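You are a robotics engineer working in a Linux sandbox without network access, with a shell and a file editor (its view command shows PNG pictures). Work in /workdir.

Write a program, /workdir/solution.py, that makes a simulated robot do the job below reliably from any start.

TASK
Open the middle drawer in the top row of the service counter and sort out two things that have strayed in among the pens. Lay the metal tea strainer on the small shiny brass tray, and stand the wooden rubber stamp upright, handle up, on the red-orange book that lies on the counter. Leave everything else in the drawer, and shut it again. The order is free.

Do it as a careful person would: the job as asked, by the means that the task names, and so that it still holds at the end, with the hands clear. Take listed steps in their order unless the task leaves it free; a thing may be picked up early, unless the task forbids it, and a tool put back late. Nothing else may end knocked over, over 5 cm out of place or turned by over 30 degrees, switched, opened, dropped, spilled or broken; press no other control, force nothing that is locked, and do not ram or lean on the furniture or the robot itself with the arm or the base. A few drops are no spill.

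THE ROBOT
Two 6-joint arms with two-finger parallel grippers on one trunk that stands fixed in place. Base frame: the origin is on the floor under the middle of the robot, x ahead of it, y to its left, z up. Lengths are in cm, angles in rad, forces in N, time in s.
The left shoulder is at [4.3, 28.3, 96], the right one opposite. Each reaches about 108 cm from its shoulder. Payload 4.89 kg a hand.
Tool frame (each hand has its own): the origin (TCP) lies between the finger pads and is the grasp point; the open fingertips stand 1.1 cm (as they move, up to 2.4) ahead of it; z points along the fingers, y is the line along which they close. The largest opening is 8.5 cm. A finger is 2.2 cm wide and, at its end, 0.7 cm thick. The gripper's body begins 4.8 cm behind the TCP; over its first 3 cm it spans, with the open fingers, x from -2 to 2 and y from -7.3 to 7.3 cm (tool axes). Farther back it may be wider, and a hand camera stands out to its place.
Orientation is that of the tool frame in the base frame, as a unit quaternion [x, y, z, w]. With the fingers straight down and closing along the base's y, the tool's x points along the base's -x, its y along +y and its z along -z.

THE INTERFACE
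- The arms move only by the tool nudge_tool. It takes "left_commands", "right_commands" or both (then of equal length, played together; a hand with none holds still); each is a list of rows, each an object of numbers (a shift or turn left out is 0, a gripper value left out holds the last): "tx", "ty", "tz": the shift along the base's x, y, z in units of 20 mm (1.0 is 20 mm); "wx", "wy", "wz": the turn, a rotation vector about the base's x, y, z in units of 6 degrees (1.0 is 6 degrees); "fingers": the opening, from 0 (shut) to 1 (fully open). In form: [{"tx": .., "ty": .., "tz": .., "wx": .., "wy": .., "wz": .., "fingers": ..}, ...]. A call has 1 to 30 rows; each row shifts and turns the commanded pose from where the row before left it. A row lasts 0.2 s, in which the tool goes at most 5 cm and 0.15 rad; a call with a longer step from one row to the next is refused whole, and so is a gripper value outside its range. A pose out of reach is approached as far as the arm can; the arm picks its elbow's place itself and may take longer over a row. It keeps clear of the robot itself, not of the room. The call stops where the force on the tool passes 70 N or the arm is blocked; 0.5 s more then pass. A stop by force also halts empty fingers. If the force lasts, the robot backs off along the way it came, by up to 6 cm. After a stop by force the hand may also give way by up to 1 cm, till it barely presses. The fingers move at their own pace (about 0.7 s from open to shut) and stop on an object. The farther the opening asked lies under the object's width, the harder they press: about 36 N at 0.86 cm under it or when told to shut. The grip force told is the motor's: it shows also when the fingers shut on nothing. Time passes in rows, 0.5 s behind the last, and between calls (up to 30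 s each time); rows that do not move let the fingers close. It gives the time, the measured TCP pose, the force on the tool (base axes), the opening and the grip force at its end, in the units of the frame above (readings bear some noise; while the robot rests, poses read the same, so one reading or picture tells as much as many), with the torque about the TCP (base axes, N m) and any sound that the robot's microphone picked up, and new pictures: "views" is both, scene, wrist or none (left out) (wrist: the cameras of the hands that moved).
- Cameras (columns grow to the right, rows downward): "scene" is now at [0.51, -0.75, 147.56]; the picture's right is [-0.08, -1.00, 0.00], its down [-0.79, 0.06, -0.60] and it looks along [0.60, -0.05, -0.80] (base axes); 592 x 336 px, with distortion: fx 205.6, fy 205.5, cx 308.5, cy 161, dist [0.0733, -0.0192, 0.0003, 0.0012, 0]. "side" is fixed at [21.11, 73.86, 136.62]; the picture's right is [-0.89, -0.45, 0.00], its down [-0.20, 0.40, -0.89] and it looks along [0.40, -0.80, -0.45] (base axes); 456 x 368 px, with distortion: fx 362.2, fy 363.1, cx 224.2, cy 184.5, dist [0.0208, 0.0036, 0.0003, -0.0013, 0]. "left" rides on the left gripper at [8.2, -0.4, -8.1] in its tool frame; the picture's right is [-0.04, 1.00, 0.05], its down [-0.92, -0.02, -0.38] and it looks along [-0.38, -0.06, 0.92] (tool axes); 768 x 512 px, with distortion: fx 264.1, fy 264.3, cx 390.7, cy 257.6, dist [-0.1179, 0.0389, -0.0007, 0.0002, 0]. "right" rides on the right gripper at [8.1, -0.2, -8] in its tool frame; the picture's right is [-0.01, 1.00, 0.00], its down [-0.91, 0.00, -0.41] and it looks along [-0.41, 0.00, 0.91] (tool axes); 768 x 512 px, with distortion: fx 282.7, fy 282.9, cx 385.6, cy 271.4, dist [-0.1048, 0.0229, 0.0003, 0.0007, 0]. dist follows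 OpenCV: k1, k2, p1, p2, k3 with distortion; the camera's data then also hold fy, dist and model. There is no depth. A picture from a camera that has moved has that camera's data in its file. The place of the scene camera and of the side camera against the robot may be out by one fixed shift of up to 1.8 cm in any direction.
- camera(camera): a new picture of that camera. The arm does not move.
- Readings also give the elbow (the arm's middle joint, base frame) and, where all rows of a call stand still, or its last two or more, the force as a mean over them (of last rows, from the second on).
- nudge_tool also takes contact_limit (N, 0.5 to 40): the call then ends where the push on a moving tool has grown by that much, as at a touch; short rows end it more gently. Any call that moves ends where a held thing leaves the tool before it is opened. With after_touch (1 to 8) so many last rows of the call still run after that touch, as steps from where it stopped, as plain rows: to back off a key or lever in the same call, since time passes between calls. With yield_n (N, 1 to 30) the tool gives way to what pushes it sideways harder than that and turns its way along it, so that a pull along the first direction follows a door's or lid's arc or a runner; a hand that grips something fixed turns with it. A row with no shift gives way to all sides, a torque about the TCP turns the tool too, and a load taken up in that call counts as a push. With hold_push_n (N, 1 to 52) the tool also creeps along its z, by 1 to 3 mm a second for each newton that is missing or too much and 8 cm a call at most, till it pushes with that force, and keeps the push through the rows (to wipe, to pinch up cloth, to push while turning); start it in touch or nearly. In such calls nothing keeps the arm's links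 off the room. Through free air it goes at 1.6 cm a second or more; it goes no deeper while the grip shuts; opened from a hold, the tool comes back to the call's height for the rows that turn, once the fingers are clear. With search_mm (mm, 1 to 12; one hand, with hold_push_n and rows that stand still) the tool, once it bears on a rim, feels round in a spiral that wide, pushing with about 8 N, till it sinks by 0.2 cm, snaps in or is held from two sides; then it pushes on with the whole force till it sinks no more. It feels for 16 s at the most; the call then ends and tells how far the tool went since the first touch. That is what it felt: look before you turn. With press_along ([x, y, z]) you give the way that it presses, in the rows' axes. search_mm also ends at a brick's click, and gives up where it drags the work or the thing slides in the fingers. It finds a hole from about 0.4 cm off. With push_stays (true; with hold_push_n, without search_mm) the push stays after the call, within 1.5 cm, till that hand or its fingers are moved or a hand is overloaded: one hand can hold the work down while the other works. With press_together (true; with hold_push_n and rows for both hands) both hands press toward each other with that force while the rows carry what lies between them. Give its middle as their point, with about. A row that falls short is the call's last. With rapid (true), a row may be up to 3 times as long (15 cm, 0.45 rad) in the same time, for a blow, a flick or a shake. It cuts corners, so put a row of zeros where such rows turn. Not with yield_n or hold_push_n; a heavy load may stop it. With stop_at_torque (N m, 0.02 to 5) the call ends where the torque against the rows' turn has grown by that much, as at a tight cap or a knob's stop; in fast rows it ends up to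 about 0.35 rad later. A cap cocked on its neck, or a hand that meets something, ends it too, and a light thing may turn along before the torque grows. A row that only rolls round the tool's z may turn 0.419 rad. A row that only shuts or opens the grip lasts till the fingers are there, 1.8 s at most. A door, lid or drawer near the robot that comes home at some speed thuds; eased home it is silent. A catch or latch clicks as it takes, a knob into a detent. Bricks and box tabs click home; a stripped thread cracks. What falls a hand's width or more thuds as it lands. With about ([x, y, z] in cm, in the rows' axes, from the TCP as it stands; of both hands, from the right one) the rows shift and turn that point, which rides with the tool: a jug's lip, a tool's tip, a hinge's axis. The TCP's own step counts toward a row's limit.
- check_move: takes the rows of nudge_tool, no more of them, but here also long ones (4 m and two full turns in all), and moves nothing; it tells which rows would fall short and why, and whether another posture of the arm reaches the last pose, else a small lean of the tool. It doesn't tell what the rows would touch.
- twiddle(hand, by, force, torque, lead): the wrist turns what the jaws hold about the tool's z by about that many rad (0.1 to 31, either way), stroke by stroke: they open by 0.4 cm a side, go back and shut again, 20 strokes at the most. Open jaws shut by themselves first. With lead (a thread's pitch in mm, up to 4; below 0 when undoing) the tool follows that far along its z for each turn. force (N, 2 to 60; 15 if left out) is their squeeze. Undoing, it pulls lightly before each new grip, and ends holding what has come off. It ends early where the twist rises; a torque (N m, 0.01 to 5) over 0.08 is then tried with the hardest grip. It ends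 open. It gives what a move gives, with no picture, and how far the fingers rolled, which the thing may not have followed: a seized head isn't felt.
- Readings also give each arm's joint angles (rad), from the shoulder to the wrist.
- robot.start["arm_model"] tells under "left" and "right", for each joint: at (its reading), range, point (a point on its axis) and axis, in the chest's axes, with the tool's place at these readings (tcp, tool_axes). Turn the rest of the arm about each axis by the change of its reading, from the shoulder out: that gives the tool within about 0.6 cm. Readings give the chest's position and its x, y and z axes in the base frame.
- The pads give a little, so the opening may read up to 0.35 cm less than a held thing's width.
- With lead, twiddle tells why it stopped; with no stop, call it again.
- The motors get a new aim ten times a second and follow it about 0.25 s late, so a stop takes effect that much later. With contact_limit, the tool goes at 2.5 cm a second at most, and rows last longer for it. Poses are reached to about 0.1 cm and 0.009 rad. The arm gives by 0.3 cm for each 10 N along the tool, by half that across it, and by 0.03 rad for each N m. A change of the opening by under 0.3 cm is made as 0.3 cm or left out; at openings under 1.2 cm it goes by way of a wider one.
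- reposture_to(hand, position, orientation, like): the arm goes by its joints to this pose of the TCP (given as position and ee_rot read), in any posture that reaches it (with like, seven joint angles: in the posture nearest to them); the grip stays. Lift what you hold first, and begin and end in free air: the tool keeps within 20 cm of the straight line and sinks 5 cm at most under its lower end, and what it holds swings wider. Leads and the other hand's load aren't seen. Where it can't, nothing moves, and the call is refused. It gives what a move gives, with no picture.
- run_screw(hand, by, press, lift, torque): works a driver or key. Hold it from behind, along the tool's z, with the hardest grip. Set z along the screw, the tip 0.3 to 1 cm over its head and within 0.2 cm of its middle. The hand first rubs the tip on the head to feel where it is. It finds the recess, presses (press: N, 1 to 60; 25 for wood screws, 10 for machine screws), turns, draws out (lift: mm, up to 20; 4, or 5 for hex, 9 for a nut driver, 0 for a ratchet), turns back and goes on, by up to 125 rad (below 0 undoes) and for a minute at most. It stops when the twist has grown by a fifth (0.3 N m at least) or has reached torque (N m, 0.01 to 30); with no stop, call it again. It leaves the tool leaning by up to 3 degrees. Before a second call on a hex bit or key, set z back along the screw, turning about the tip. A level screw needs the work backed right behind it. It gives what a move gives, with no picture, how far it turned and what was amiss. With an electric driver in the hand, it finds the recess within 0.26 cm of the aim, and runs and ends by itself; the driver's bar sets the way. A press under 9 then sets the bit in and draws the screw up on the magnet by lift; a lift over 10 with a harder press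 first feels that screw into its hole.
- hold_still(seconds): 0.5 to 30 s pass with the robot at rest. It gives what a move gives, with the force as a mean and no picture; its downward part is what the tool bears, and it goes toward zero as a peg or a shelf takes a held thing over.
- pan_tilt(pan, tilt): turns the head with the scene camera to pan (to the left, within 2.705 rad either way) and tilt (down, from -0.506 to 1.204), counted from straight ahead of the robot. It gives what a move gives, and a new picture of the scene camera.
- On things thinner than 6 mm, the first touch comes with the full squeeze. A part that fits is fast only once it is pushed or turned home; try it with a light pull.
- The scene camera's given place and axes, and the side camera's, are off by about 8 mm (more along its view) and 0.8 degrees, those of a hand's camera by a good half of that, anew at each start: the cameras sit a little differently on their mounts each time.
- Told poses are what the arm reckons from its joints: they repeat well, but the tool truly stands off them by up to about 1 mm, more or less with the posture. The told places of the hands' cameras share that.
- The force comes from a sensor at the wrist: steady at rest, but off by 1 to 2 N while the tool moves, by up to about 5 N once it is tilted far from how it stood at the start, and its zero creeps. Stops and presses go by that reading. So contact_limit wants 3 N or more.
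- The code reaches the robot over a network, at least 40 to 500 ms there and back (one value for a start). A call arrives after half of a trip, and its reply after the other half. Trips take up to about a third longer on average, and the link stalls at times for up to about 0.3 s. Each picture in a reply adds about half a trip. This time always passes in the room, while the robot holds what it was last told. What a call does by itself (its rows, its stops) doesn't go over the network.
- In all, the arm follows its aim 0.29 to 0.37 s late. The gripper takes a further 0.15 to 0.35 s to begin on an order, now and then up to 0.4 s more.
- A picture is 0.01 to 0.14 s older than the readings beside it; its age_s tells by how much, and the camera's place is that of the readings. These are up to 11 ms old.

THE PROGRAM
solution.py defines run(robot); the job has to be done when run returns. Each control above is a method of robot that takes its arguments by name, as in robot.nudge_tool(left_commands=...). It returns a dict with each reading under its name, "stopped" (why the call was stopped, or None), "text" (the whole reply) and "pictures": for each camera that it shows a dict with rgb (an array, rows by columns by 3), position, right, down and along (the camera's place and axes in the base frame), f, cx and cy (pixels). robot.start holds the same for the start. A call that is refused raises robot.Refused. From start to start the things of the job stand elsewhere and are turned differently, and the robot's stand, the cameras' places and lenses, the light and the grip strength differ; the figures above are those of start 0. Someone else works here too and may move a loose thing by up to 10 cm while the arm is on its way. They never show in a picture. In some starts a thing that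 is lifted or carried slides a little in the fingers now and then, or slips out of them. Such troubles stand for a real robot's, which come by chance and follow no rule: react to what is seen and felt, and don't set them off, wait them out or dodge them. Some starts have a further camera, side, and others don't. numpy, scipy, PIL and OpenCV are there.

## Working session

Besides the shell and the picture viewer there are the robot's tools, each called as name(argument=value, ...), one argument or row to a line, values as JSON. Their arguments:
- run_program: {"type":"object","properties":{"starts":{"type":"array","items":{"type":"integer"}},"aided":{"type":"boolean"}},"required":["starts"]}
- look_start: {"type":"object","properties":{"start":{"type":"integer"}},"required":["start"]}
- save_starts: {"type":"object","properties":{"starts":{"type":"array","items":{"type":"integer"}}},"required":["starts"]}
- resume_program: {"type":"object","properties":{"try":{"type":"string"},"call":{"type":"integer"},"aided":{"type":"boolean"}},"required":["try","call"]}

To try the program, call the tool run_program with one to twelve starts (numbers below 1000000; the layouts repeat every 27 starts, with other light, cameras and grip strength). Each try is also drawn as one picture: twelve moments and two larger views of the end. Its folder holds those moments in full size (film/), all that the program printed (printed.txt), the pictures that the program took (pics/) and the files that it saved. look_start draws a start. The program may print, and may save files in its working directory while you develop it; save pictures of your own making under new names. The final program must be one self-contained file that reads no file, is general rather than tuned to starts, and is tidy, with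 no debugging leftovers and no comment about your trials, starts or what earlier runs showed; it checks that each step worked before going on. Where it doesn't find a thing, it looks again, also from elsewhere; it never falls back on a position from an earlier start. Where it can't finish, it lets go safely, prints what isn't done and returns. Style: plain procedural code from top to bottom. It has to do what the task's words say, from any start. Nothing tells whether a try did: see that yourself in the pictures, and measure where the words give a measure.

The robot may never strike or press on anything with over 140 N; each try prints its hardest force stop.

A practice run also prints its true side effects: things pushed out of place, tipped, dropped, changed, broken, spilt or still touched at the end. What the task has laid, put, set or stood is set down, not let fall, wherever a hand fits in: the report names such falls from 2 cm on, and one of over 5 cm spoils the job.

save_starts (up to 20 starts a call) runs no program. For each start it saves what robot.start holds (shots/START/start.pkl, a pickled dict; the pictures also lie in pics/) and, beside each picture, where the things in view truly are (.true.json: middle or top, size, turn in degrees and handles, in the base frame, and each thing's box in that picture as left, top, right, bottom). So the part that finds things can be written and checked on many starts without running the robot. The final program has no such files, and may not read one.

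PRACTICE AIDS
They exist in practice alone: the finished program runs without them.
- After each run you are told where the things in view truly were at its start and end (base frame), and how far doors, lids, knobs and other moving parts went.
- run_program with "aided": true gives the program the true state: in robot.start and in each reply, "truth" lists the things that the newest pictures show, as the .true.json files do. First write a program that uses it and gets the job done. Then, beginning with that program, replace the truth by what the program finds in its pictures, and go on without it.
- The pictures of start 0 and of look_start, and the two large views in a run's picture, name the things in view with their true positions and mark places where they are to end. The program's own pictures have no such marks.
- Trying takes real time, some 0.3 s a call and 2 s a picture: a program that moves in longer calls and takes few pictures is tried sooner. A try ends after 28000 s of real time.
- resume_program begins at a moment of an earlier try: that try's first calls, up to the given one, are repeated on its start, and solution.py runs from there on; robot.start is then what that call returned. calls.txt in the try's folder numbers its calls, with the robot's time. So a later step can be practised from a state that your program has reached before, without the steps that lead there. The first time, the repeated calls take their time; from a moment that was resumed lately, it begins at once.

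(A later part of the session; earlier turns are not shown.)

```bash
cd /workdir && cat dev/parts/40_counter.py dev/parts/50_body.py dev/parts/55_room.py
```

```text
# ---------------------------------------------------------------- finding the counter and the things

def brightness_steps(pictures, frame, xs, ys, axis):
    """Seen from above on the frame's plane: by how much it gets lighter along the axis, from -1 to 1."""
    points = apply(frame, grid(xs, ys, [0])[:, :, 0])
    total, seen = 0, 0
    for picture in pictures:
        at = pixels(picture, points)
        light = np.log(sample(picture["rgb"], at).mean(2, dtype=np.float32) + 12)
        free = cv2.erode(sample(picture["free"], at), np.ones((5, 5)))
        total = total + np.clip((np.roll(light, -2, axis) - np.roll(light, 2, axis)) / 0.7, -1, 1) * free
        seen = seen + free
    return total / np.maximum(seen, 1.5)


def counter_from_above(pictures):
    """The counter's rough pose: its top is a light area with a long straight edge toward the robot."""
    span = np.arange(-170.0, 171.0)
    points = grid(span, span, [USUAL_COUNTER_HEIGHT])[:, :, 0]
    near = np.linalg.norm(points[..., :2], axis=2) < 150
    total, seen = 0, 0
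    for picture in pictures:
        at = pixels(picture, points)
        light = sample(picture["rgb"], at).mean(2, dtype=np.float32)
        free = sample(picture["free"], at) * near
        total = total + np.clip(light / np.percentile(light[free > 0], 92), 0.3, 1) * free
        seen = seen + free
    light, known = np.float32(total / np.maximum(seen, 1)), np.float32(seen > 0)
    best = (-np.inf, 0, 0)
    for yaw in np.arange(-75.0, 75.1):
        at = apply(turn(yaw * UP), grid(np.arange(25.0, 125.0), span[40:-40], [0])[:, :, 0])[..., 1::-1] - span[0]
        values, valid = sample(light, at), sample(known, at) > 0.99
        rise = ((values[3:] - values[:-3]) * valid[3:] * valid[:-3]).sum(1)
        best = max(best, (rise.max(), yaw, 26.5 + np.argmax(rise)))
    frame = turn(best[1] * UP) @ shift([best[2], 0, USUAL_COUNTER_HEIGHT])
    rise = brightness_steps(pictures, frame, np.arange(2.0, 20.0), span, 1).mean(0)
    width = round(COUNTER_WIDTH)
    both_ends = ndimage.gaussian_filter1d(rise[:-width] - rise[width:], 1.5)
    return frame @ shift((span[np.argmax(both_ends)] + width / 2) * Y)


def tints(pictures, points):
    """For a grid of points on the counter: how much red outweighs green and blue there, beyond the counter's own hue."""
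    total, seen = np.zeros(points.shape), np.zeros(points.shape[:2])
    for picture in pictures:
        at = pixels(picture, points)
        free = sample(picture["free"], at) > 0
        if free.sum() > 800:
            colours = sample(log_colours(picture["rgb"], 1.0), at)
            total[free] += colours[free] - np.median(colours[free], axis=0)
            seen[free] += 1
    colours = cv2.blur(total, (9, 9)) / np.maximum(cv2.blur(seen, (9, 9)), 0.3)[..., None]
    return colours[..., 0] - colours[..., 1], colours[..., 0] - colours[..., 2]


def find_base(job, name, pictures):
    """Finds the book or the tray on the counter by its colour and its outline; tells whether it did."""
    spots = grid(np.arange(1.0, 50), np.arange(-75.0, 76), [0])[:, :, 0]
    points = apply(job["counter"], spots + UP)
    red, warm = tints(pictures, points)
    if name == "book":
        likely = red > max(0.33, 0.8 * red.max())
    else:
        likely = (warm > 0.4) & (red < 0.45) & (np.linalg.norm(points - job["things"]["book"][:3, 3], axis=2) > 12)
    if not likely.any():
        return False
    poses = spun(job["counter"], spots[ndimage.binary_dilation(likely, iterations=4)], np.arange(0, 180, 6))
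    pose, score = search(pictures, slab_outline(SIZE[name]), poses, 1.0)
    note("found " + name, pose, score)
    if score > LIKELY[name]:
        job["things"][name] = pose
    return score > LIKELY[name]


def rests(name):
    """The ways in which a thing lies on a level surface, the likeliest first."""
    if name == "stamp":
        return [np.eye(4), shift([0, 3, 1.55]) @ turn(91.5 * X), shift([-2, 0, 3.6]) @ turn(112 * Y)]
    return [shift(2.45 * UP) @ turn(-13.7 * Y), shift(0.25 * UP) @ turn(180 * X)]


# ---------------------------------------------------------------- the robot's shape and reach

def pad_advance(width):
    """How far the fingertips stand ahead of the TCP at this opening."""
    return np.sqrt(5.75 ** 2 - (width / 2 - 0.56) ** 2) - 3.3


def hand_balls(width):
    """The gripper with its camera and the wrist as balls (x, y, z, radius) in the tool's frame."""
    y, tip = width / 2, pad_advance(width)
    knuckle = (6.1 - 0.8 * (1 - width / 8.5) ** 2, -6.35 - 2.35 * width / 8.5)
    finger = [(x, y + 0.38, tip - back, 0.42) for x in (-0.7, 0.7) for back in (0.42, 1.3)]
    finger += [(x, y + 0.7, tip - back, 0.75) for x in (-0.45, 0.45) for back in (2.1, 3.2)]
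    finger += [(x, y + 0.9, tip - 4.6, 1.1) for x in (-0.9, 0.9)]
    finger += [(0, *spot, 1.1) for spot in np.linspace((y + 2.35, tip - 5.1), knuckle, 5)]
    finger += [(0, y + 1.6, tip - 4.1, 0.9), (0, y / 2 + 1.2, tip - 7.0, 2.0), (0, 3.6, -8.3, 1.9)]
    body = [(0, 0, -7.8, 2.6), (7.9, 0, -9.5, 2.2), (5.2, 0, -10.9, 1.0)]
    body += [(-4.3, side, z, 1.5) for side in (-0.8, 0.8) for z in (-9.2, -10.8)]
    body += [(0, 0, z, 4.0) for z in np.arange(-11.5, -28, -2.0)]
    return np.vstack([finger, np.multiply(finger, [1, -1, 1, 1]), body])


def arm_balls(hand, poses):
    """For tool poses: balls round wrist, forearm and upper arm, the joints' slack (cm or so), the wrist's roll."""
    upper, fore, inward = 42.5, 39.2, -SIDE[hand]
    base = np.array([6.0, 42.0 * SIDE[hand], 96.0])
    ahead = poses[:, :3, 2]
    wrist = poses[:, :3, 3] - 24.2 * ahead
    away = np.maximum(np.linalg.norm((wrist - base)[:, :2], axis=1), 13.5)
    swing = np.arctan2(*(wrist - base).T[1::-1]) - np.arcsin(13.4 * inward / away)
    out = np.c_[np.cos(swing), np.sin(swing), 0 * swing]
    across = np.cross(UP, out)
    link = unit(np.cross(ahead, across))
    knee = wrist - 10 * link
    far, high = ((knee - base) * out).sum(1), (knee - base)[:, 2]
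    stretch = np.hypot(far, high)
    rise = np.arctan2(high, far) + np.arccos(np.clip((upper**2 + stretch**2 - fore**2) / (2 * upper * stretch), -1, 1))
    elbow = base + upper * (np.cos(rise)[:, None] * out + np.sin(rise)[:, None] * UP)
    end = knee - 12.7 * inward * across
    pitch = np.arctan2(link[:, 2], (link * out).sum(1)) - np.arctan2((end - elbow)[:, 2], ((end - elbow) * out).sum(1))
    roll = np.arctan2((poses[:, :3, 1] * link).sum(1), (poses[:, :3, 1] * np.cross(link, ahead)).sum(1))
    slack = np.min([upper + fore - 0.6 - stretch, stretch - 17, away - 22, 30 * (3.0 - np.abs(roll)),
                    30 * (0.88 - np.abs((ahead * across).sum(1))), 30 * (4.6 - pitch), 30 * (pitch + 1.0)], 0)
    limbs = [(wrist - 4 * link, knee - 2.5 * link, 4, 4.2), (knee, end - 2.5 * inward * across, 5, 4.4),
             (end, elbow, 8, 4.8), (elbow, elbow + 13.8 * inward * across, 2, 7.0),
             (elbow + 13.8 * inward * across, base + 13.8 * inward * across, 8, 6.5)]
    balls = [np.c_[a + s * (b - a), np.full(len(poses), radius)]
             for a, b, count, radius in limbs for s in np.linspace(0, 1, count)]
    return np.stack(balls, 1), slack, roll


def moved_balls(pose, balls):
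    centres = apply(pose, balls[:, :3])
    return np.concatenate([centres, np.broadcast_to(balls[:, 3:], centres.shape[:-1] + (1,))], -1)


def whole_arm(readings, hand):
    """Balls round a hand and its arm as they stand."""
    pose = tool_pose(readings, hand)
    return np.vstack([moved_balls(pose, hand_balls(readings[hand + "_width"])), arm_balls(hand, pose[None])[0][0]])


# ---------------------------------------------------------------- the room as boxes, and ways through it

def fixed_boxes():
    """The counter with room for drawers that stand ajar and for the things along its back: low and high corners."""
    return [((0, -81, -SLAB), (90, 81, 0)), ((2, -81, -12.4), (90, 81, -SLAB)), ((18, -220, -90), (90, 220, 0)),
            ((-10, 25.8, -90), (90, 81, -10.3)), ((-10, -81, -90), (90, -25.8, -10.3)),
            ((-14, 42, -90), (90, 62, -15)), ((-14, -62, -90), (90, -42, -15)),
            ((-13, -81, -90), (90, 81, -29)), ((34, -85, 0), (90, -28, 3)), ((41, -85, 0), (90, -28, 9)), ((43, 45, 0), (90, 85, 14)),
            ((52, -220, 0), (90, 220, 32)), ((65, -220, 0), (90, 220, 150))]


def drawer_boxes():
    front, back, half = DRAWER_INSIDE
    return [((0.1, -26, -30), (2.3, 26, -10.3)), ((2.3, -half, -29), (front, half, WALL_TOP)),
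            ((-4.2, -8.6, -16.3), (0.1, 8.6, -15.1)), ((back, -half, -29), (back + WALL, half, WALL_TOP)),
            ((2.3, half, -29), (back, half + WALL, WALL_TOP)), ((2.3, -half - WALL, -29), (back, -half, WALL_TOP)),
            ((2.3, -half, -29), (back, half, DRAWER_FLOOR))]


def drawer_frame(job):
    return job["counter"] @ shift(-job["slid"] * X)


def room(job, hand, without=()):
    """What the hand has to keep clear of: groups of boxes with their frames, and the other arm's balls."""
    groups = {"trunk": (np.eye(4), [((-16, -58, 74), (16.5, 58, 81)), ((-7, -7, 0), (7, 7, 156)),
                                    ((-3, 33, 80), (15, 51, 104)), ((-3, -51, 80), (15, -33, 104))])}
    if job["counter"] is not None:
        groups.update(counter=(job["counter"], fixed_boxes()), drawer=(drawer_frame(job), drawer_boxes()))
        groups.update({name: (pose, BOXES[name]) for name, pose in job["things"].items()})
    other = whole_arm(job["now"], HANDS[hand == "left"])
    return {name: group for name, group in groups.items() if name not in without}, other[other[:, 3] > 1.8]


def alone(space):
    """The same room without the other arm, for plans in which that arm is parked first."""
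    return space[0], np.array([[-500.0, 0, 0, 1]])


def box_gaps(balls, frame, boxes):
    """For each row of balls, the smallest gap to any of the boxes."""
    low, high = np.array(boxes, np.float32).transpose(1, 0, 2)
    centres = inside(frame, balls[..., :3]).astype(np.float32)
    beyond = np.maximum(np.abs(centres[..., None, :] - (low + high) / 2) - (high - low) / 2, 0)
    return (np.sqrt(np.einsum("...i,...i", beyond, beyond).min(-1)) - balls[..., 3]).min(-1)


def clearance(space, hand, poses, shape):
    """For each tool pose, the smallest gap of the arm and the tool's balls (shape); below 0 if out of reach."""
    groups, other = space
    arm, slack, _ = arm_balls(hand, poses)
    gaps = np.minimum(slack, 0) - 1
    good = slack > 0
    if good.any():
        balls = np.concatenate([moved_balls(poses[good], shape), arm[good, :-8]], 1)
        gaps[good] = np.min([box_gaps(balls, *group) for group in groups.values()], 0)
        big = np.concatenate([balls[:, balls[0, :, 3] > 1.8], arm[good, -8:]], 1)
        apart = np.linalg.norm(big[:, :, None, :3] - other[:, :3], axis=3) - big[:, :, None, 3] - other[:, 3]
        gaps[good] = np.minimum(gaps[good], apart.min((1, 2)) - 3)
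    return gaps


def ramp(steps):
    """Shares of a way that is so many steps long, with shorter steps at both ends."""
    rising = np.minimum(np.arange(1, np.ceil(steps) + 3), 3)
    sums = np.cumsum(np.minimum(rising, rising[::-1]))
    return sums / sums[-1]


def leg(start, goal, long_way=False, step=2.0):
    """Poses on the straight line to the goal, turning about the vertical on the way."""
    quaternion = Rotation.from_matrix(goal[:3, :3] @ start[:3, :3].T).as_quat()
    yaw = (np.degrees(2 * np.arctan2(quaternion[2], quaternion[3])) + 180) % 360 - 180
    yaw -= np.copysign(360, yaw) * long_way
    lean = np.degrees(Rotation.from_matrix((turn(-yaw * UP) @ goal)[:3, :3] @ start[:3, :3].T).as_rotvec())
    way = goal[:3, 3] - start[:3, 3]
    shares = ramp(max(np.linalg.norm(way) / step, np.linalg.norm(lean + yaw * UP) / min(8, 4 * step)))[:, None]
    poses = turn(shares * yaw * UP) @ turn(shares * lean) @ start
    poses[:, :3, 3] = start[:3, 3] + shares * way
    return poses


def ways_up(job, pose):
    """Ways from a pose to a height at which the hand can pass over the counter, as lists of poses."""
    counter = job["counter"]
    firsts = [pose, pose @ shift(-5 * UP), pose @ shift(-11 * UP), shift(6 * UP) @ pose,
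              shift(-9 * counter[:3, 0]) @ pose, shift(4 * UP - 14 * counter[:3, 0]) @ pose]
    return [[pose, first, shift(max(0, counter[2, 3] + height - first[2, 3]) * UP + ahead * X) @ first]
            for first in firsts for height, ahead in ((12, 0), (21, 0), (21, 12))]


def plan_route(job, hand, start, goal, shape, space):
    """The stops (pose, long way round) of a short and roomy route, or None. A load stays over drawer or counter."""
    rated = {}

    def rate(a, b, long_way=False):
        key = (a.tobytes(), b.tobytes(), long_way)
        if key not in rated:
            poses = leg(a, b, long_way)
            gaps = clearance(space, hand, poses, shape)
            x, y, _ = inside(job["counter"], poses[:, :3, 3]).T
            over_floor = (x < 4) & ((np.abs(y) > 18) | (x < 8 - job["slid"])) & (len(shape) > len(hand_balls(0)))
            cost = (1 + 4 * np.maximum(3 - gaps, 0) ** 2 + 1000 * (gaps < least) + 10 * over_floor).sum()
            rated[key] = (cost, gaps.min(), long_way)
            if gaps.min() < -1 and not long_way and angle_between(a, b) > 20:
                rated[key] = min(rated[key], rate(a, b, True))
        return rated[key]

    def legs(way):
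        return [(*rate(a, b), b) for a, b in zip(way, way[1:]) if not np.allclose(a, b)]

    def cost(way):
        return sum(part[0] for part in legs(way))

    least = min(0.3, clearance(space, hand, start[None], shape)[0] - 0.25)
    way = [start, goal]
    if rate(start, goal)[1] < 2.5 or len(shape) > len(hand_balls(0)):
        out, back = min(ways_up(job, start), key=cost), min((w[::-1] for w in ways_up(job, goal)), key=cost)
        height = max(out[-1][2, 3], back[0][2, 3])
        hubs = [(52, 16 * SIDE[hand], height + 6), (64, 25 * SIDE[hand], height + 6)]
        hubs += [(*apply(job["counter"], (6, y, 0))[:2], height) for y in (-12, 12)]
        turns = [[]] + [[shift(hub - pose[:3, 3]) @ pose for pose in (out[-1], back[0])] for hub in hubs]
        way = min(way, *(out + middle + back for middle in turns), key=cost)
        for _ in way[2:]:
            way = min([way[:i] + way[i + 1:] for i in range(1, len(way) - 1)] + [way], key=cost)
    if any(gap < least for _, gap, _, _ in legs(way)):
        return None
    return [(pose, long_way) for _, _, long_way, pose in legs(way)]


# ---------------------------------------------------------------- moving and looking

def where(job, hand):
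    return tool_pose(job["now"], hand)


def rows_through(start, poses):
    poses = np.concatenate([start[None], poses])
    turns = Rotation.from_matrix(poses[1:, :3, :3] @ np.swapaxes(poses[:-1, :3, :3], 1, 2)).as_rotvec()
    values = np.c_[np.diff(poses[:, :3, 3], axis=0) / 2, np.degrees(turns) / 6]
    return [dict(zip(("tx", "ty", "tz", "wx", "wy", "wz"), row)) for row in values.tolist()]


def nudge(job, hand, rows, **options):
    try:
        job["now"] = job["robot"].nudge_tool(**{hand + "_commands": rows}, **options)
    except job["robot"].Refused:
        return False
    return not job["now"]["stopped"]


def follow(job, hand, poses, aim=None, **options):
    """Moves through the poses, one to a row; tells whether the tool got to the last.

    Rows count from the commanded pose. Where a contact holds the tool off that pose, it is given as aim.
    """
    rows = rows_through(where(job, hand) if aim is None else aim, poses)
    for first in range(0, len(rows), 30):
        if not nudge(job, hand, rows[first:first + 30], **options):
            return False
    end = where(job, hand)
    return np.linalg.norm(end[:3, 3] - poses[-1][:3, 3]) < 0.7 and angle_between(end, poses[-1]) < 4


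def glide(job, hand, goal, step, **options):
    return follow(job, hand, leg(where(job, hand), goal, False, step), **options)


def set_opening(job, hand, width):
    """Drives the fingers to the opening and gives the one they come to."""
    nudge(job, hand, [{"fingers": float(np.clip(width / 8.5, 0, 1))}, {}, {}])
    return job["now"][hand + "_width"]


def arm_can_follow(job, hand, stops):
    """Whether the robot itself finds the route within reach and clear of its own body."""
    start = where(job, hand)
    poses = np.concatenate([leg(a, *stop, 8.0) for a, stop in zip([start] + [s[0] for s in stops], stops)])
    poses = poses[np.unique(np.linspace(0, len(poses) - 1, 30).round().astype(int))]
    try:
        reply = job["robot"].check_move(**{hand + "_commands": rows_through(start, poses)})
    except job["robot"].Refused:
        return False
    return hand + " hand would fall short" not in reply


def tool_balls(job, hand, load):
    shape = hand_balls(job["now"][hand + "_width"])
    return shape if load is None else np.vstack([shape, load])


def travel(job, hand, goal, load=None):
    """Goes to the goal by a clear route, with the balls of a load; doesn't move if there is none."""
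    stops = plan_route(job, hand, where(job, hand), goal, tool_balls(job, hand, load), room(job, hand))
    if stops is None or (stops and not arm_can_follow(job, hand, stops)):
        note("no route", hand, stops is None, goal)
        return False
    return all(follow(job, hand, leg(where(job, hand), *stop, 4.0 if load is None else 2.5)) for stop in stops)


def pointing(yaw, lean, roll=0.0):
    """The tool's turn with the fingers leaning from straight down toward yaw, the camera behind them at roll 0."""
    yaw, lean, roll = (np.asarray(angle, float)[..., None] for angle in (yaw, lean, roll))
    return turn(yaw * UP) @ turn((180 - lean) * Y) @ turn(roll * UP)


def park(job, hand):
    goal = shift([40, 52 * SIDE[hand], 124]) @ pointing(0, 10)
    return np.linalg.norm(where(job, hand)[:3, 3] - goal[:3, 3]) < 2 or travel(job, hand, goal)


def take_over(job, hand):
    """Makes this the hand that works, and parks the other out of its way."""
    job["hand"] = hand
    return park(job, HANDS[hand == "left"])


def take_picture(job, name):
    picture = prepare(name, job["robot"].camera(camera=name)["pictures"][name], job["now"])
    picture["pose"] = picture["told"] @ job["mounts"].get(name, np.eye(4))
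    for hand in HANDS:
        blank_out(picture, whole_arm(job["now"], hand))
    return picture


def viewpoint(frame, target, distance, yaw, lean):
    """The tool pose whose camera has the target (in the frame) in the open part of its picture."""
    return frame @ shift(target) @ pointing(yaw, lean) @ shift([0.14 * distance - 8, 0, 8 - distance])


def look(job, hands, viewpoints, load=None):
    """A list with one picture from the first of the viewpoints that one of the hands can get to, or an empty one."""
    for hand, goal in itertools.product(hands, viewpoints):
        if clearance(alone(room(job, hand)), hand, goal[None], tool_balls(job, hand, load))[0] > 2:
            if take_over(job, hand) and travel(job, hand, goal, load):
                return [take_picture(job, hand)]
    return []


def busy_first(job):
    return sorted(HANDS, key=lambda hand: hand != job["hand"])
```

```bash
cd /workdir && cat dev/parts/60_survey.py dev/parts/70_drawer.py dev/parts/75_things.py
```

```text
# ---------------------------------------------------------------- first look round

def calibrate(job, hand, pictures):
    """Fits the hand camera's mount to all its pictures so far, and corrects their poses."""
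    job["album"][hand] += pictures
    job["mounts"][hand] = fit_mount(job["album"][hand])
    for picture in job["album"][hand]:
        picture["pose"] = picture["told"] @ job["mounts"][hand]


def survey(job):
    """Finds the counter roughly from above, turning head and hands to the sides if need be."""
    pictures = []
    for yaw in (0, 35, -35):
        for hand in HANDS:
            set_opening(job, hand, 8.5)
            glide(job, hand, shift([40, 40 * SIDE[hand], 130]) @ pointing(yaw, 18), 4.5)
        job["now"] = job["robot"].pan_tilt(pan=float(np.radians(yaw)), tilt=0.8)
        pictures += [take_picture(job, name) for name in ("scene",) + HANDS]
        for hand, picture in zip(HANDS, pictures[-2:]):
            calibrate(job, hand, [picture])
        counter = polish(pictures, counter_outline(), counter_from_above(pictures), (2, 3, 0, 0, 0, 2))[0]
        front, ends = (agreement(pictures, part, counter[None], 0.8)[0] for part in np.split(counter_outline(), [130]))
        note("survey", counter, front, ends)
        if front > 0.3 and ends > 0.2:
            job["counter"] = counter
            return True
    return False


def measure_counter(job):
    """Looks at the counter's front edge from several sides with each hand, and fits the counter exactly."""
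    for hand in HANDS:
        pictures = []
        for x, distance, yaw, lean in ((10, 36, -45, 14), (10, 36, 45, 14), (14, 38, 0, 0), (2, 40, 0, 36)):
            pictures += look(job, [hand], [viewpoint(job["counter"], (x, y * SIDE[hand], 0), distance, yaw, lean)
                                           for y in (20, 35, 50, 65)])
        calibrate(job, hand, pictures)
    pictures = job["album"]["left"] + job["album"]["right"]
    for reach in ((2, 3, 3, 0, 0, 1.5), (0.5, 0.7, 0.7, 0, 0, 0.4)):
        job["counter"], score = polish(pictures, counter_outline(), job["counter"], reach)
    note("counter", job["counter"], score)
    keep("counter", job, pictures)
    return score > 0.35


# ---------------------------------------------------------------- the drawer

def find_handle(job, pictures):
    """Takes how far the drawer stands out, and the counter's middle, from the handle; tells whether it shows."""
    poses = job["counter"] @ shift(HANDLE + grid(np.arange(-24, 1, 0.2), np.arange(-2, 2.1, 0.4), [0]).reshape(-1, 3))
    rough = poses[np.argmax(agreement(pictures, handle_outline(), poses, 0.15))]
    pose, score = polish(pictures, handle_outline(), rough, (0.3, 0.3, 0.1, 0, 0, 0))
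    note("handle", pose, score)
    keep("handle", job, pictures)
    if score > 0.3:
        x, y, _ = inside(job["counter"], pose[:3, 3])
        job["slid"], job["counter"] = HANDLE[0] - x, job["counter"] @ shift(y * Y)
    return score > 0.3


def look_at_handle(job):
    """Measures how far a nearly shut drawer stands out."""
    pictures = []
    for distance, yaw, lean in ((36, 0, 22), (28, 0, 42), (30, 30, 30), (30, -30, 30)):
        pictures += look(job, busy_first(job), [viewpoint(job["counter"], HANDLE - 3 * X, distance + more, yaw, lean - less)
                                                for more in (0, 6) for less in (0, 8, 16)])
        if len(pictures) > 1 and find_handle(job, pictures):
            return True
    return False


def handle_hold(job, slid, roll):
    """Tool poses on the handle: leaning under the counter's edge, more upright toward the robot's trunk."""
    slid = np.asarray(slid, float)
    lean = np.interp(slid, (8, 20), (38, 24))
    return job["counter"] @ shift(HANDLE - slid[..., None] * X) @ pointing(0, lean, roll) @ shift(-UP)


def wall_hold(job, slid, spot):
    """Tool poses on the top edge of one of the drawer's sides; spot is the depth, the side and the lean."""
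    depth, side, lean = spot
    place = np.array([depth, side * (DRAWER_INSIDE[2] + WALL / 2), WALL_TOP + 0.2])
    return job["counter"] @ shift(place - np.asarray(slid, float)[..., None] * X) @ pointing(0, lean)


def slide_options(job, goal):
    """Ways to slide the drawer toward the goal (hand, hold, how, how far out it gets), the best first."""
    slids = np.linspace(job["slid"], goal, int(abs(goal - job["slid"]) / 0.5) + 2)
    holds = [(handle_hold, roll) for roll in (90, -90)]
    holds += [(wall_hold, spot) for spot in itertools.product((8, 11, 15, 19), (1, -1), (0, 15))]
    options = []
    for hand, (hold, how) in itertools.product(HANDS, holds):
        space = alone(room(job, hand, ("drawer",)))
        poses = hold(job, slids, how)
        gaps = np.minimum(*(clearance(space, hand, poses @ shift(-back * UP), hand_balls(3.2)) for back in (0, 4)))
        count = np.argmax(np.append(gaps, 0) < 1)
        if count > 1:
            gain = abs(slids[count - 1] - job["slid"]) + 0.1 * min(gaps[:count].min(), 4)
            options.append((gain + 0.5 * (hand == job["hand"]), hand, hold, how, slids[count - 1]))
    return [option[1:] for option in sorted(options, key=lambda option: -option[0])]


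def slide_once(job, hand, hold, how, goal):
    """Grips the drawer at hold(job, slid, how), slides it to the goal and lets go; tells whether it got there."""
    grip = hold(job, job["slid"], how)
    if not take_over(job, hand):
        return False
    set_opening(job, hand, 3.2)
    if not travel(job, hand, grip @ shift(-4 * UP)):
        return False
    if glide(job, hand, grip, 0.6, contact_limit=8) and 0.5 < set_opening(job, hand, 0) < 1.8:
        give = shift((where(job, hand) - grip)[:3, 3])
        way = max(goal, 1.5) - job["slid"]
        poses = give @ hold(job, job["slid"] + way * ramp(abs(way) / 1.2), how)
        if follow(job, hand, poses, grip) and goal == 0:
            follow(job, hand, give @ hold(job, np.arange(1.3, -0.8, -0.2), how), poses[-1], contact_limit=16)
        slids = np.arange(0, TRAVEL + 1, 0.1)
        misses = (give @ hold(job, slids, how) - where(job, hand))[:, :3, 3]
        job["slid"] = slids[np.argmin(np.linalg.norm(misses, axis=1))]
    set_opening(job, hand, 2.8)
    glide(job, hand, where(job, hand) @ shift(-4 * UP), 1.2)
    return abs(job["slid"] - goal) < 1


def slide_drawer(job, goal):
    """Slides the drawer to the goal: by its handle, and by its side where the handle is too near the robot."""
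    failed = []
    for _ in range(7):
        if job["slid"] < 18 and not look_at_handle(job):
            return False
        if abs(job["slid"] - goal) < (1.5 if goal else 0.7):
            return True
        options = [option for option in slide_options(job, goal) if option[:3] not in failed]
        note("options", [(o[0], o[1].__name__, o[2], o[3]) for o in options[:3]])
        if not options:
            break
        if not slide_once(job, *options[0]):
            failed.append(options[0][:3])
    return False


# ---------------------------------------------------------------- looking for the stamp and the strainer

def outline_of(name, rest):
    return stamp_outline(rest) if name == "stamp" else strainer_outline(rest)


def look_over(job, centre, askew=0, load=None):
    """Pictures from four sides of the place round a point (in the counter's frame) in the drawer or on the counter."""
    pictures = []
    for x, y, lean in ((-8, 9, 2), (8, 9, 16), (8, -9, 16), (-8, -9, 2)):
        viewpoints = [viewpoint(job["counter"], centre + (x, y, 0), 31 + more, askew, lean + extra)
                      for extra in (0, 10, -10, 20, -20, 30) for more in (0, 8)]
        pictures += look(job, busy_first(job) if load is None else [job["hand"]], viewpoints, load)
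    return pictures


def counter_centres():
    return [np.array([20.0, y, 0]) for y in (0, -32, 32)]


def locate_base(job, name, load=None):
    """Looks for the book or the tray: first where it was last known to be, then over the rest of the counter."""
    centres = counter_centres()
    if name in job["things"]:
        centres.insert(0, inside(job["counter"], job["things"][name][:3, 3]) * (0.8, 1, 0))
    return any(find_base(job, name, look_over(job, centre, 0, load)) for centre in centres)


def surface_spots(job, centre):
    """A grid of points on the drawer's floor, or round the centre on whatever is uppermost on the counter."""
    if centre[2] < 0:
        front, back, half = DRAWER_INSIDE
        return grid(np.arange(front + 1, back - 1, 0.7) - job["slid"], np.arange(1 - half, half - 1, 0.7), [centre[2]])
    offsets = np.arange(-20, 20, 0.7)
    spots = centre + grid(offsets, offsets, [0]).reshape(-1, 3)
    for base, size in SIZE.items():
        over = np.abs(inside(job["things"][base], apply(job["counter"], spots))) < size / 2
        spots[over[:, 0] & over[:, 1], 2] = TOP[base]
    return spots[spots[:, 0] > 0]


def fit_thing(job, name, pictures, centre):
    """The likeliest pose of the stamp or the strainer near the centre, however it lies, and the evidence for it."""
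    poses = spun(job["counter"], surface_spots(job, centre), np.arange(0, 360, 15 if name == "stamp" else 8))
    earlier = job["album"]["left"] + job["album"]["right"] if centre[2] == 0 else []
    fits = []
    for rank, rest in enumerate(rests(name)):
        outline = outline_of(name, rest)
        level, score = search(pictures, outline, poses, 0.7, earlier)
        fits.append((level @ rest, score))
        if score > SURE[name]:
            break
        tilted = polish(pictures, outline, level, (0.7, 0.7, 1, 10, 10, 4))[0]
        fits.append((tilted @ rest, evidence(pictures, outline, tilted, earlier) - 0.05 - 0.02 * rank))
    note("fit " + name, *best_fit(fits), [f[1] for f in fits])
    keep("find " + name, job, pictures)
    return best_fit(fits)


def locate(job, name):
    """Looks for a thing: first where it was last known to be, then over the rest of drawer and counter."""
    first = drawer = np.array([np.mean(DRAWER_INSIDE[:2]) - job["slid"], 0, DRAWER_FLOOR])
    if name in job["things"]:
        x, y, z = inside(job["counter"], job["things"][name][:3, 3])
        first = drawer if z < -SLAB else np.array([np.clip(x, 10, 24), y, 0])
    fits = [(None, LIKELY[name])]
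    for centre, askew in [(first, 0), (first, 25)] + [(centre, -15) for centre in [drawer] + counter_centres()]:
        pictures = look_over(job, centre, askew)
        if len(pictures) < 2:
            continue
        if centre is drawer:
            for other in GOES_ON.keys() - job["things"].keys() - {name}:
                job["things"][other] = fit_thing(job, other, pictures, centre)[0]
        elif centre is first:
            find_base(job, GOES_ON[name], pictures)
        fits.append(fit_thing(job, name, pictures, centre))
        if fits[-1][1] > SURE[name]:
            break
    pose = best_fit(fits)[0]
    if pose is not None:
        job["things"][name] = pose
    return pose is not None


def still_there(job, name, hand, misses):
    """Whether the hand's camera shows the thing where it is thought to be, both lengthwise and crosswise.

    The more often a fresh look was needed before (misses), the less is asked of this one, which may be a poor view.
    """
    pose, pictures = job["things"][name], [take_picture(job, hand)]
    lie = shift(-pose[:3, 3]) @ pose
    outline = posed(lie, slab_outline(SIZE[name])) if name in SIZE else outline_of(name, lie)
    place = polish(pictures, outline, shift(pose[:3, 3]), (0.4, 0.4, 0, 0, 0, 2))[0]
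    lengthwise = np.abs(outline[:, 3:6] @ lie[:3, 0]) > 0.7
    score = min(agreement(pictures, outline[part], place[None])[0] for part in (lengthwise, ~lengthwise))
    note("still " + name, place @ lie, score)
    keep("still " + name, job, pictures)
    if score > STILL[name] and name in GOES_ON:
        job["things"][name] = place @ lie
    return score >= STILL[name] * (1 - misses / 3)
```

```bash
cd /workdir && cat dev/parts/80_move.py dev/parts/90_run.py; cat dev/debug.py dev/hook.py; cat dev/t24.py
```

```text
# ---------------------------------------------------------------- choosing how to take a thing and where to put it

def grips(name):
    """Where a thing can be held: tool poses in its frame, its width there, the opening to come with, and costs.

    The tool is turned about the thing's z (yaws), tipped sideways (tips) and leaned between the fingers (leans).
    The fingertips reach past the spot by the depth; shallow grips are for a thing that has fallen over.
    """
    leans, tips, round_ring = np.arange(-120, 121, 10), (-20, -10, 0, 10, 20), np.arange(-45, 46, 15)
    if name == "stamp":
        parts = [(KNOB_HEIGHT * UP, np.arange(0, 180, 15), [0], leans, 2.7, 5.2, 1.8, 0)]
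        parts += [(KNOB_HEIGHT * UP, (80, 90, 100), tips, leans, 2.7, 4.4, depth, 8 - 4 * depth) for depth in (0.6, 0.9)]
        parts += [((2.2 * end, 0, 1), [90 + 90 * end], (-90, 90), leans[leans >= 0], 1.95, 3.6, 0.5, 0) for end in (1, -1)]
    else:
        parts = [(-0.9 * X, [0], tips, leans, 1.6, 3.8, 1.2, 0), (-3 * X, [0], tips, leans, 1.6, 3.8, 0.9, 0.6),
                 (RING_AT * X, round_ring, tips, leans, 6.4, 8.5, 1.8, 0.8)]
        parts += [((RING_AT, 0, -up), round_ring, [180], leans, 6.1, 8.5, 0.5, 2 * up) for up in (0.7, 1.1)]
    for spot, *angles, width, opening, depth, cost in parts:
        yaw, tip, lean, roll = grid(*angles, (0, 180)).reshape(-1, 4).T
        poses = shift(spot) @ turn(np.outer(yaw, UP)) @ turn(np.outer(tip, X)) @ pointing(0, lean, roll)
        askew = np.abs(np.sin(np.radians(tip)))
        yield poses @ shift((depth - pad_advance(width)) * UP), width, opening, cost + 4 * askew


def pose_costs(space, hand, poses, width, opening):
    """How awkward it is to close or open the fingers at each pose and to come and go; infinite if it can't be done."""
    shape = np.vstack([hand_balls(opening), hand_balls(width)[hand_balls(width)[:, 2] > 0]])
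    costs = np.full(len(poses), np.inf)
    good = (np.abs(poses[:, 2, 1]) < 0.4) & (poses[:, 2, 2] < 0.01)
    for back in (0, 4, APPROACH):
        good[good] = clearance(space, hand, poses[good] @ shift(-back * UP), shape) > 0.35
    roomy = clearance(space, hand, poses[good], shape[shape[:, 2] < -1.5])
    slack = arm_balls(hand, poses[good])[1]
    costs[good] = 3 * (1 + poses[good, 2, 2]) + np.maximum(2.2 - roomy, 0) ** 2 + 0.3 * np.maximum(3 - slack, 0)
    return costs


def places(job, name, pose):
    """Poses in which the thing, now at this pose, may end on its base, and their costs."""
    if name == "stamp":
        spots, yaws, rest = grid((-5, -2.5, 0, 2.5, 5), (-2.5, 0, 2.5), [0]), np.arange(0, 360, 15), np.eye(4)
    else:
        spots, yaws = grid([0], (-1.5, 0, 1.5), [0]), np.add.outer((0, 180), (0, -10, 10, -20, 20)).ravel()
        rest = rests(name)[int(pose[2, 2] < 0)]
    base = job["things"][GOES_ON[name]] @ shift(TOP[GOES_ON[name]] * UP)
    poses = spun(base, spots, yaws)
    askew = np.abs(poses[:, :3, 0] @ base[:3, 1]) * (name == "strainer")
    return poses @ rest, 0.5 * np.linalg.norm(poses[:, :3, 3] - base[:3, 3], axis=1) + askew


def stopovers(job, name):
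    """Poses at the counter's front in which a thing can be set down for a better grip, and their costs.

    A stamp that can't be stood up at once is best laid with its foot toward the robot.
    """
    spots = spun(job["counter"], grid((9, 15), np.arange(-40, 41, 10), [0]), np.arange(0, 360, 30))
    usual, fallen = rests(name)[:2]
    poses = np.concatenate([spots @ rest for rest in (usual, fallen, fallen @ turn(180 * UP))])
    around = moved_balls(poses, np.array([[0, 0, 3, 10.0]]))
    crowded = -np.minimum(np.min([box_gaps(around, job["things"][base], BOXES[base]) for base in SIZE], 0), 0)
    awkward = (poses[:, 2, 2] < 0.5) * (25 - 15 * poses[:, :3, 2] @ job["counter"][:3, 0])
    return poses, 20 + 0.05 * np.linalg.norm(poses[:, :2, 3], axis=1) + crowded + awkward


def set_downs(job, name, hand, pose, grip):
    """Costs and tool poses for setting down the thing that is gripped at this pose, the best first."""
    for poses, costs in (places(job, name, pose), stopovers(job, name)):
        tools = poses @ grip["pose"]
        costs += pose_costs(alone(room(job, hand, (name,))), hand, tools, grip["width"], grip["opening"])
        _, slack, rolls = arm_balls(hand, shift(HOVER * UP) @ tools)
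        costs += np.where(slack > 0, 0.2 * np.abs(rolls - arm_balls(hand, (pose @ grip["pose"])[None])[2]), np.inf)
        if np.isfinite(costs).any():
            break
    return [(costs[i], tools[i]) for i in np.argsort(costs)[:6] if np.isfinite(costs[i])]


def lifted(tool):
    return shift(2 * UP) @ tool @ shift(-3 * UP)


def load_of(name, grip):
    return moved_balls(np.linalg.inv(grip["pose"]), BALLS[name])


def plan_move(job, name, failed):
    """The best hand and grip with which the thing can be both taken and put on its base, or None."""
    pose = job["things"][name]
    takes, plans = [], []
    for hand, (poses, width, opening, costs) in itertools.product(HANDS, grips(name)):
        space, tools = alone(room(job, hand, (name,))), pose @ poses
        costs = costs + pose_costs(space, hand, tools, width, opening) + 0.2 * (hand != job["hand"])
        costs[clearance(space, hand, lifted(tools), hand_balls(width)) < 0.5] = np.inf
        for old_hand, old in failed:
            costs += 1.5 * (old_hand == hand) * (np.abs(poses - old["pose"]).max((1, 2)) < 0.5)
        takes += [(cost, hand, {"pose": own, "width": width, "opening": opening})
                  for cost, own in zip(costs, poses) if np.isfinite(cost)]
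    for cost, hand, grip in sorted(takes, key=lambda take: take[0]):
        if sum(plan[0] < cost + 0.5 for plan in plans) > 8 or len(plans) > 250:
            break
        plans += [(cost + more, hand, grip, tool) for more, tool in set_downs(job, name, hand, pose, grip)[:1]]
    for cost, hand, grip, tool in sorted(plans, key=lambda plan: plan[0])[:12]:
        shape = np.vstack([hand_balls(grip["width"]), load_of(name, grip)])
        space = alone(room(job, hand, (name,)))
        if plan_route(job, hand, lifted(pose @ grip["pose"]), shift(HOVER * UP) @ tool, shape, space) is not None:
            note("plan", name, hand, cost, grip["width"], pose @ grip["pose"], tool, len(takes), len(plans))
            return hand, grip
    note("no plan", name, len(takes), len(plans))
    return None


# ---------------------------------------------------------------- putting a thing away

def holding(job, hand):
    """Whether something keeps the fingers apart, after they have had time to shut."""
    if job["now"]["stopped"]:
        job["now"] = job["robot"].hold_still(seconds=0.8)
    return job["now"][hand + "_width"] > 0.12


def let_go(job, hand, grip):
    set_opening(job, hand, grip["opening"])
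    glide(job, hand, where(job, hand) @ shift(-APPROACH * UP), 1.2)


def pick_up(job, name, hand, grip, misses):
    """Closes in on the thing, checking on the way that it is still there, and lifts it; tells whether it is held."""
    if not take_over(job, hand):
        return False
    set_opening(job, hand, grip["opening"])
    ready = job["things"][name] @ grip["pose"] @ shift(-APPROACH * UP)
    if not travel(job, hand, ready):
        return False
    for back in (3.5, 0):
        if not (still_there(job, name, hand, misses)
                and glide(job, hand, job["things"][name] @ grip["pose"] @ shift(-back * UP), 0.5, contact_limit=5)):
            glide(job, hand, ready, 1.2)
            return False
    if abs(set_opening(job, hand, 0) - grip["width"]) > 0.5:
        let_go(job, hand, grip)
        return False
    glide(job, hand, lifted(where(job, hand)), 0.8)
    return True


def lower(job, hand, tool):
    """Lowers the held thing toward the tool pose until it is felt to touch down, however it has slid in the fingers."""
    glide(job, hand, shift(1.5 * UP) @ tool, 0.5, contact_limit=4)
    glide(job, hand, shift(-3 * UP) @ tool, 0.2, contact_limit=4)


def carry(job, name, hand, grip, origin):
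    """Brings the held thing over its place, once its base is seen there; gives the tool pose to set it down, or None."""
    base, load = GOES_ON[name], load_of(name, grip)
    confirmed = False
    for _ in range(4):
        tools = [tool for _, tool in set_downs(job, name, hand, origin, grip)]
        tool = next((t for t in tools if holding(job, hand) and travel(job, hand, shift(HOVER * UP) @ t, load)), None)
        if tool is None or confirmed or still_there(job, base, hand, 0):
            return tool
        before = job["things"][base]
        if not locate_base(job, base, load):
            return None
        confirmed = np.linalg.norm((job["things"][base] - before)[:3, 3]) < 1
    return None


def put_down(job, name, hand, grip):
    """Sets the held thing on its base, or failing that back where it was. Notes where it will have ended."""
    origin = job["things"].pop(name)
    tool = carry(job, name, hand, grip, origin)
    if tool is None and holding(job, hand):
        tool = origin @ grip["pose"]
        travel(job, hand, lifted(tool), load_of(name, grip))
    if holding(job, hand):
        lower(job, hand, tool)
    pose = where(job, hand) @ np.linalg.inv(grip["pose"])
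    if holding(job, hand):
        let_go(job, hand, grip)
    else:
        print(f"The {name} slipped out of the fingers.")
        x, _, z = inside(job["counter"], pose[:3, 3])
        pose = shift((DRAWER_FLOOR * (x < 0) - z) * UP) @ pose
    job["things"][name] = pose


def is_put_away(job, name):
    base = GOES_ON[name]
    pose = np.linalg.inv(job["things"][base]) @ job["things"][name]
    within = (np.abs(apply(pose, BALLS[name][:, :3])) < SIZE[base] / 2)[:, :2].all()
    return within and (name != "stamp" or pose[2, 2] > 0.97)


def put_away(job, name):
    """Moves the thing to its base until the pictures show it there; tells whether they do."""
    failed = []
    found = locate(job, name)
    for _ in range(8):
        if not found or is_put_away(job, name):
            break
        plan = plan_move(job, name, failed)
        if plan is None:
            break
        if pick_up(job, name, *plan, len(failed)):
            put_down(job, name, *plan)
        else:
            failed.append(plan)
        found = locate(job, name)
    return found and is_put_away(job, name)


# ---------------------------------------------------------------- the job

def work(job, done):
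    """Does the steps in turn and notes of each whether it is seen to be done."""
    if not (survey(job) and measure_counter(job)):
        print("The counter wasn't found.")
        return
    for base in SIZE:
        if not (find_base(job, base, job["album"]["left"] + job["album"]["right"]) or locate_base(job, base)):
            print(f"The {base} wasn't found.")
            return
    if slide_drawer(job, TRAVEL) or job["slid"] > 20:
        for count, name in enumerate(list(GOES_ON) * 2):
            done[name] = put_away(job, name)
            if count > 1 and done["stamp"] and done["strainer"]:
                break
    job["things"] = {name: pose for name, pose in job["things"].items() if pose[2, 3] > job["counter"][2, 3] - SLAB}
    done["drawer"] = slide_drawer(job, 0)
    for hand in busy_first(job):
        park(job, hand)


def run(robot):
    job = {"robot": robot, "now": robot.start, "hand": "right", "counter": None, "slid": 8.0, "things": {},
           "mounts": {}, "album": {hand: [] for hand in HANDS}}
    steps = {"stamp": "standing the stamp on the book", "strainer": "laying the strainer on the tray",
             "drawer": "shutting the drawer"}
    done = dict.fromkeys(steps, False)
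    work(job, done)
    undone = [steps[name] for name in steps if not done[name]]
    print("Not done: " + ", ".join(undone) + "." if undone else "All done.")


import os as _os, pickle as _pk, time as _time, traceback as _tb
_T = {}
_STATE = {'n': 0}
_run = run
np.set_printoptions(precision=2, suppress=True, linewidth=200)


def _true_counter():
    D = _STATE.get('D0')
    if not D:
        return None
    h, c = np.array(D['handles'][0]), np.array(D['centre'])
    a = unit((c - h) * [1, 1, 0])
    C = shift(h + a * (D['now'] + 3.6) + 15.7 * UP)
    C[:3, :3] = np.array([a, np.cross(UP, a), UP]).T
    return C


def _fmt(v):
    if isinstance(v, np.ndarray) and v.shape == (4, 4):
        return '<%s yaw %.1f tilt %.1f>' % (v[:3, 3], np.degrees(np.arctan2(v[1, 0], v[0, 0])), np.degrees(np.arccos(np.clip(v[2, 2], -1, 1))))
    if isinstance(v, (float, np.floating)):
        return '%.2f' % v
    if isinstance(v, (list, tuple)):
        return '(' + ' '.join(map(_fmt, v)) + ')'
    return str(v)


def note(tag, *a):
    extra = ''
    if tag in ('survey', 'counter') and _true_counter() is not None:
        extra = ' ERR ' + _fmt(np.linalg.inv(_true_counter()) @ a[0])
    if tag == 'handle' and 'middle top drawer' in _T:
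        extra = ' ERR %s' % (a[0][:3, 3] - _T['middle top drawer']['handles'][0])
    for k, n in (('stamp', 'rubber stamp'), ('strainer', 'tea strainer'), ('book', 'book'), ('tray', 'brass tray')):
        if tag.split()[-1] == k and n in _T:
            extra = ' TRUE %s %s %s' % (_T[n].get('centre', _T[n].get('top')), _T[n]['yaw'], _T[n].get('tilt'))
    print('NOTE', _STATE['n'], tag, *map(_fmt, a), extra)


def keep(tag, job, pictures):
    _STATE['kept'].append((tag, {k: job[k] if k != 'things' else dict(job[k]) for k in ('counter', 'slid', 'things')}, dict(_T), dict(job['mounts']), [p['index'] for p in pictures]))


_take = take_picture


def take_picture(job, name):
    p = _take(job, name)
    p['index'] = len(_STATE['log']) - 1
    return p


class _Spy:
    def __init__(s, r):
        s.r = r; s.Refused = r.Refused
        s.start = s.take(r.start)
        _STATE['D0'] = _T.get('middle top drawer')

    def take(s, r):
        for t in r.get('truth') or []:
            _T[t['name']] = t
        return {k: v for k, v in r.items() if k != 'truth'}

    def __getattr__(s, name):
        def call(**kw):
            try:
                r = getattr(s.r, name)(**kw)
            except s.r.Refused as e:
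                _STATE['n'] += 1
                print('REFUSED', name, e)
                _STATE['log'].append((name, kw, None))
                raise
            _STATE['n'] += 1
            _STATE['log'].append((name, kw, r if name == 'camera' else {k: v for k, v in r.items() if k != 'pictures'}))
            if name == 'nudge_tool':
                h = 'left' if 'left_commands' in kw else 'right'
                odd = [l for l in r['text'].split('\n') if not l.startswith(('left_', 'right_', 'chest', 'head', 'time_s')) and 'joints allow' not in l]
                print('  call', _STATE['n'], r['time_s'], h, len(kw[h + '_commands']), r[h + '_position'], 'F', r[h + '_force'], 'w', r[h + '_width'], '|'.join(odd)[:160])
            elif name == 'check_move':
                if 'fall short' in r['text']:
                    print('  CHECK', _STATE['n'], r['text'][r['text'].find('('):][:120])
            else:
                print('  call', _STATE['n'], name, kw)
            return s.take(r)
        return call


def run(robot):
    _STATE.update(log=[], kept=[], n=0)
    t = _time.process_time()
    try:
        _run(_Spy(robot))
    except Exception:
        print('CRASH', _tb.format_exc())
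    print('cpu', round(_time.process_time() - t, 1))
    if not _os.environ.get('OFFLINE'):
        _pk.dump((robot.start, _STATE['log'], _STATE['kept']), open('log.pkl', 'wb'))
        print(' ' * 2500)


# emulated slips (dev only)
_H = {}
_carry, _follow = carry, follow


def _drop(job, hand, poses):
    rows = rows_through(where(job, hand), poses)
    rows[0]['fingers'] = 1.0
    nudge(job, hand, rows)


def carry(job, name, hand, grip, origin):
    rng = _H.setdefault('rng', np.random.default_rng(int(abs(job['counter'][0, 3]) * 1e4)))
    if name in _H:
        return _carry(job, name, hand, grip, origin)
    _H[name] = kind = rng.choice(_KINDS[name])
    print('HOOK', name, kind)
    if kind == 'mid':
        _H['left'] = rng.uniform(8, 60)
        tool = _carry(job, name, hand, grip, origin)
        _H['left'] = None
        return tool
    if kind == 'base':
        a = rng.uniform(0, 7)
        job['things'][GOES_ON[name]] = job['things'][GOES_ON[name]] @ shift(rng.uniform(3, 8) * np.array([np.cos(a), np.sin(a), 0])) @ turn(rng.uniform(-20, 20) * UP)
        return _carry(job, name, hand, grip, origin)
    if kind == 'none':
        return _carry(job, name, hand, grip, origin)
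    load = load_of(name, grip)
    if kind != 'tilt drawer':
        _carry(job, name, hand, grip, origin)
    here = where(job, hand)
    for _ in range(600):
        a = rng.uniform(0, 7)
        thing = here @ np.linalg.inv(grip['pose'])
        axis = thing[:3, 0] * rng.choice([-1, 1]) if name == 'stamp' else np.array([np.cos(a), np.sin(a), 0])
        off = np.r_[rng.normal(0, 2 if kind == 'tilt base' else 7, 2), rng.uniform(0, 5) + 5 * (name == 'strainer')] - 6 * (kind == 'tilt counter') * job['counter'][:3, 0]
        goal = shift(here[:3, 3] + off) @ turn(rng.uniform(-90, 90) * UP) @ turn(axis * (60 if name == 'stamp' else 115)) @ shift(-here[:3, 3]) @ here
        if kind != 'tilt drawer' and inside(job['counter'], goal[:3, 3])[0] < 9:
            continue
        if clearance(room(job, hand), hand, goal[None], np.vstack([hand_balls(8.5), load]))[0] > 1 and travel(job, hand, goal, load):
            break
    _drop(job, hand, np.array([where(job, hand)] * 4))
    glide(job, hand, where(job, hand) @ shift(-3 * UP), 1)
    set_opening(job, hand, 0)
    return None


def follow(job, hand, poses, aim=None, **options):
    if _H.get('left') is None:
        return _follow(job, hand, poses, aim, **options)
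    way = np.cumsum(np.linalg.norm(np.diff(np.r_[where(job, hand)[None], poses][:, :3, 3], axis=0), axis=1))
    if way[-1] < _H['left']:
        _H['left'] -= way[-1]
        return _follow(job, hand, poses, aim, **options)
    k = min(max(1, np.searchsorted(way, _H['left'])), len(poses) - 1)
    _H['left'] = None
    _follow(job, hand, poses[:k])
    _drop(job, hand, poses[k:k + 4])
    print('HOOK dropped at', inside(job['counter'], where(job, hand)[:3, 3]).round())
    set_opening(job, hand, 0)
    return False


_KINDS = {'stamp': ['mid', 'tilt drawer', 'tilt base', 'tilt counter'], 'strainer': ['mid', 'mid', 'base', 'tilt counter']}
from cases import *
import time,collections
rng=np.random.default_rng(int(sys.argv[1]))
last=[]
core.note=lambda *a:last.append(a)
def rand_pose(job,name,ri,where):
    while True:
        if where=='moved':
            P=job['things'][name]; a=rng.uniform(0,7); d=rng.uniform(3,10)
            Q=shift(P[:3,3]+d*np.array([np.cos(a),np.sin(a),0]))@turn(rng.uniform(-30,30)*UP)@shift(-P[:3,3])@P
        elif where=='drawer': Q=drawer_frame(job)@shift([rng.uniform(4,40),rng.uniform(-23,23),DRAWER_FLOOR])@turn(rng.uniform(0,360)*UP)@rests(name)[ri]
        else:
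            B=inside(job['counter'],job['things'][GOES_ON[name]][:3,3]); s=rng.uniform(0,1)
            p=np.array([4+s*(B[0]-4),B[1]*(.5+.5*s),0])+[*rng.normal(0,4,2),0]
            if p[0]<4: continue
            Q=job['counter']@shift(p)@turn(rng.uniform(0,360)*UP)@rests(name)[ri]
            for b in SIZE:
                if (np.abs(inside(job['things'][b],Q[:3,3]))<SIZE[b]/2)[:2].all(): Q=shift(TOP[b]*UP)@Q
            bl=moved_balls(Q[None],BALLS[name]); bl[...,3]=0.1
            if min(box_gaps(bl,job['things'][b],BOXES[b])[0] for b in SIZE)>0: return Q
            continue
        x=inside(drawer_frame(job),apply(Q,BALLS[name][:,:3])); r=BALLS[name][:,3]
        o=[n for n in GOES_ON if n!=name][0]
        if ((x[:,0]-r>3.7)&(x[:,0]+r<49.5)&(abs(x[:,1])+r<22.9)).all() and box_gaps(moved_balls(Q[None],BALLS[name]),job['things'][o],BOXES[o])[0]>0: return Q
if __name__=='__main__':
  for spec in sys.argv[2:]:
    name,ri,where=spec.split(','); ri=int(ri); cnt=collections.Counter(); bad=[]; t=time.time()
    for s,j in list(sorted(C.items()))*2:
        job=dict(j,things=dict(j['things']))
        if name=='strainer': job['things']['stamp']=job['things']['book']@shift(2.4*UP)
        job['things'][name]=Q=rand_pose(job,name,ri,where)
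        p=plan_move(job,name,[]); a=last[-1]
        k=('ok' if a[3]<20 else 'via') if p else 'no take' if a[2]==0 else 'no place' if a[3]==0 else 'no route'
        cnt[k]+=1
        if not p: bad.append('%d:%s%s'%(s,k[3],np.r_[inside(drawer_frame(job) if where!='counter' else job['counter'],Q[:3,3])[:2],yaw_of(np.linalg.inv(job['counter'])@Q)].round().astype(int)))
    print(spec,dict(cnt),'%.0fs'%(time.time()-t),*bad[:14],flush=True)
```

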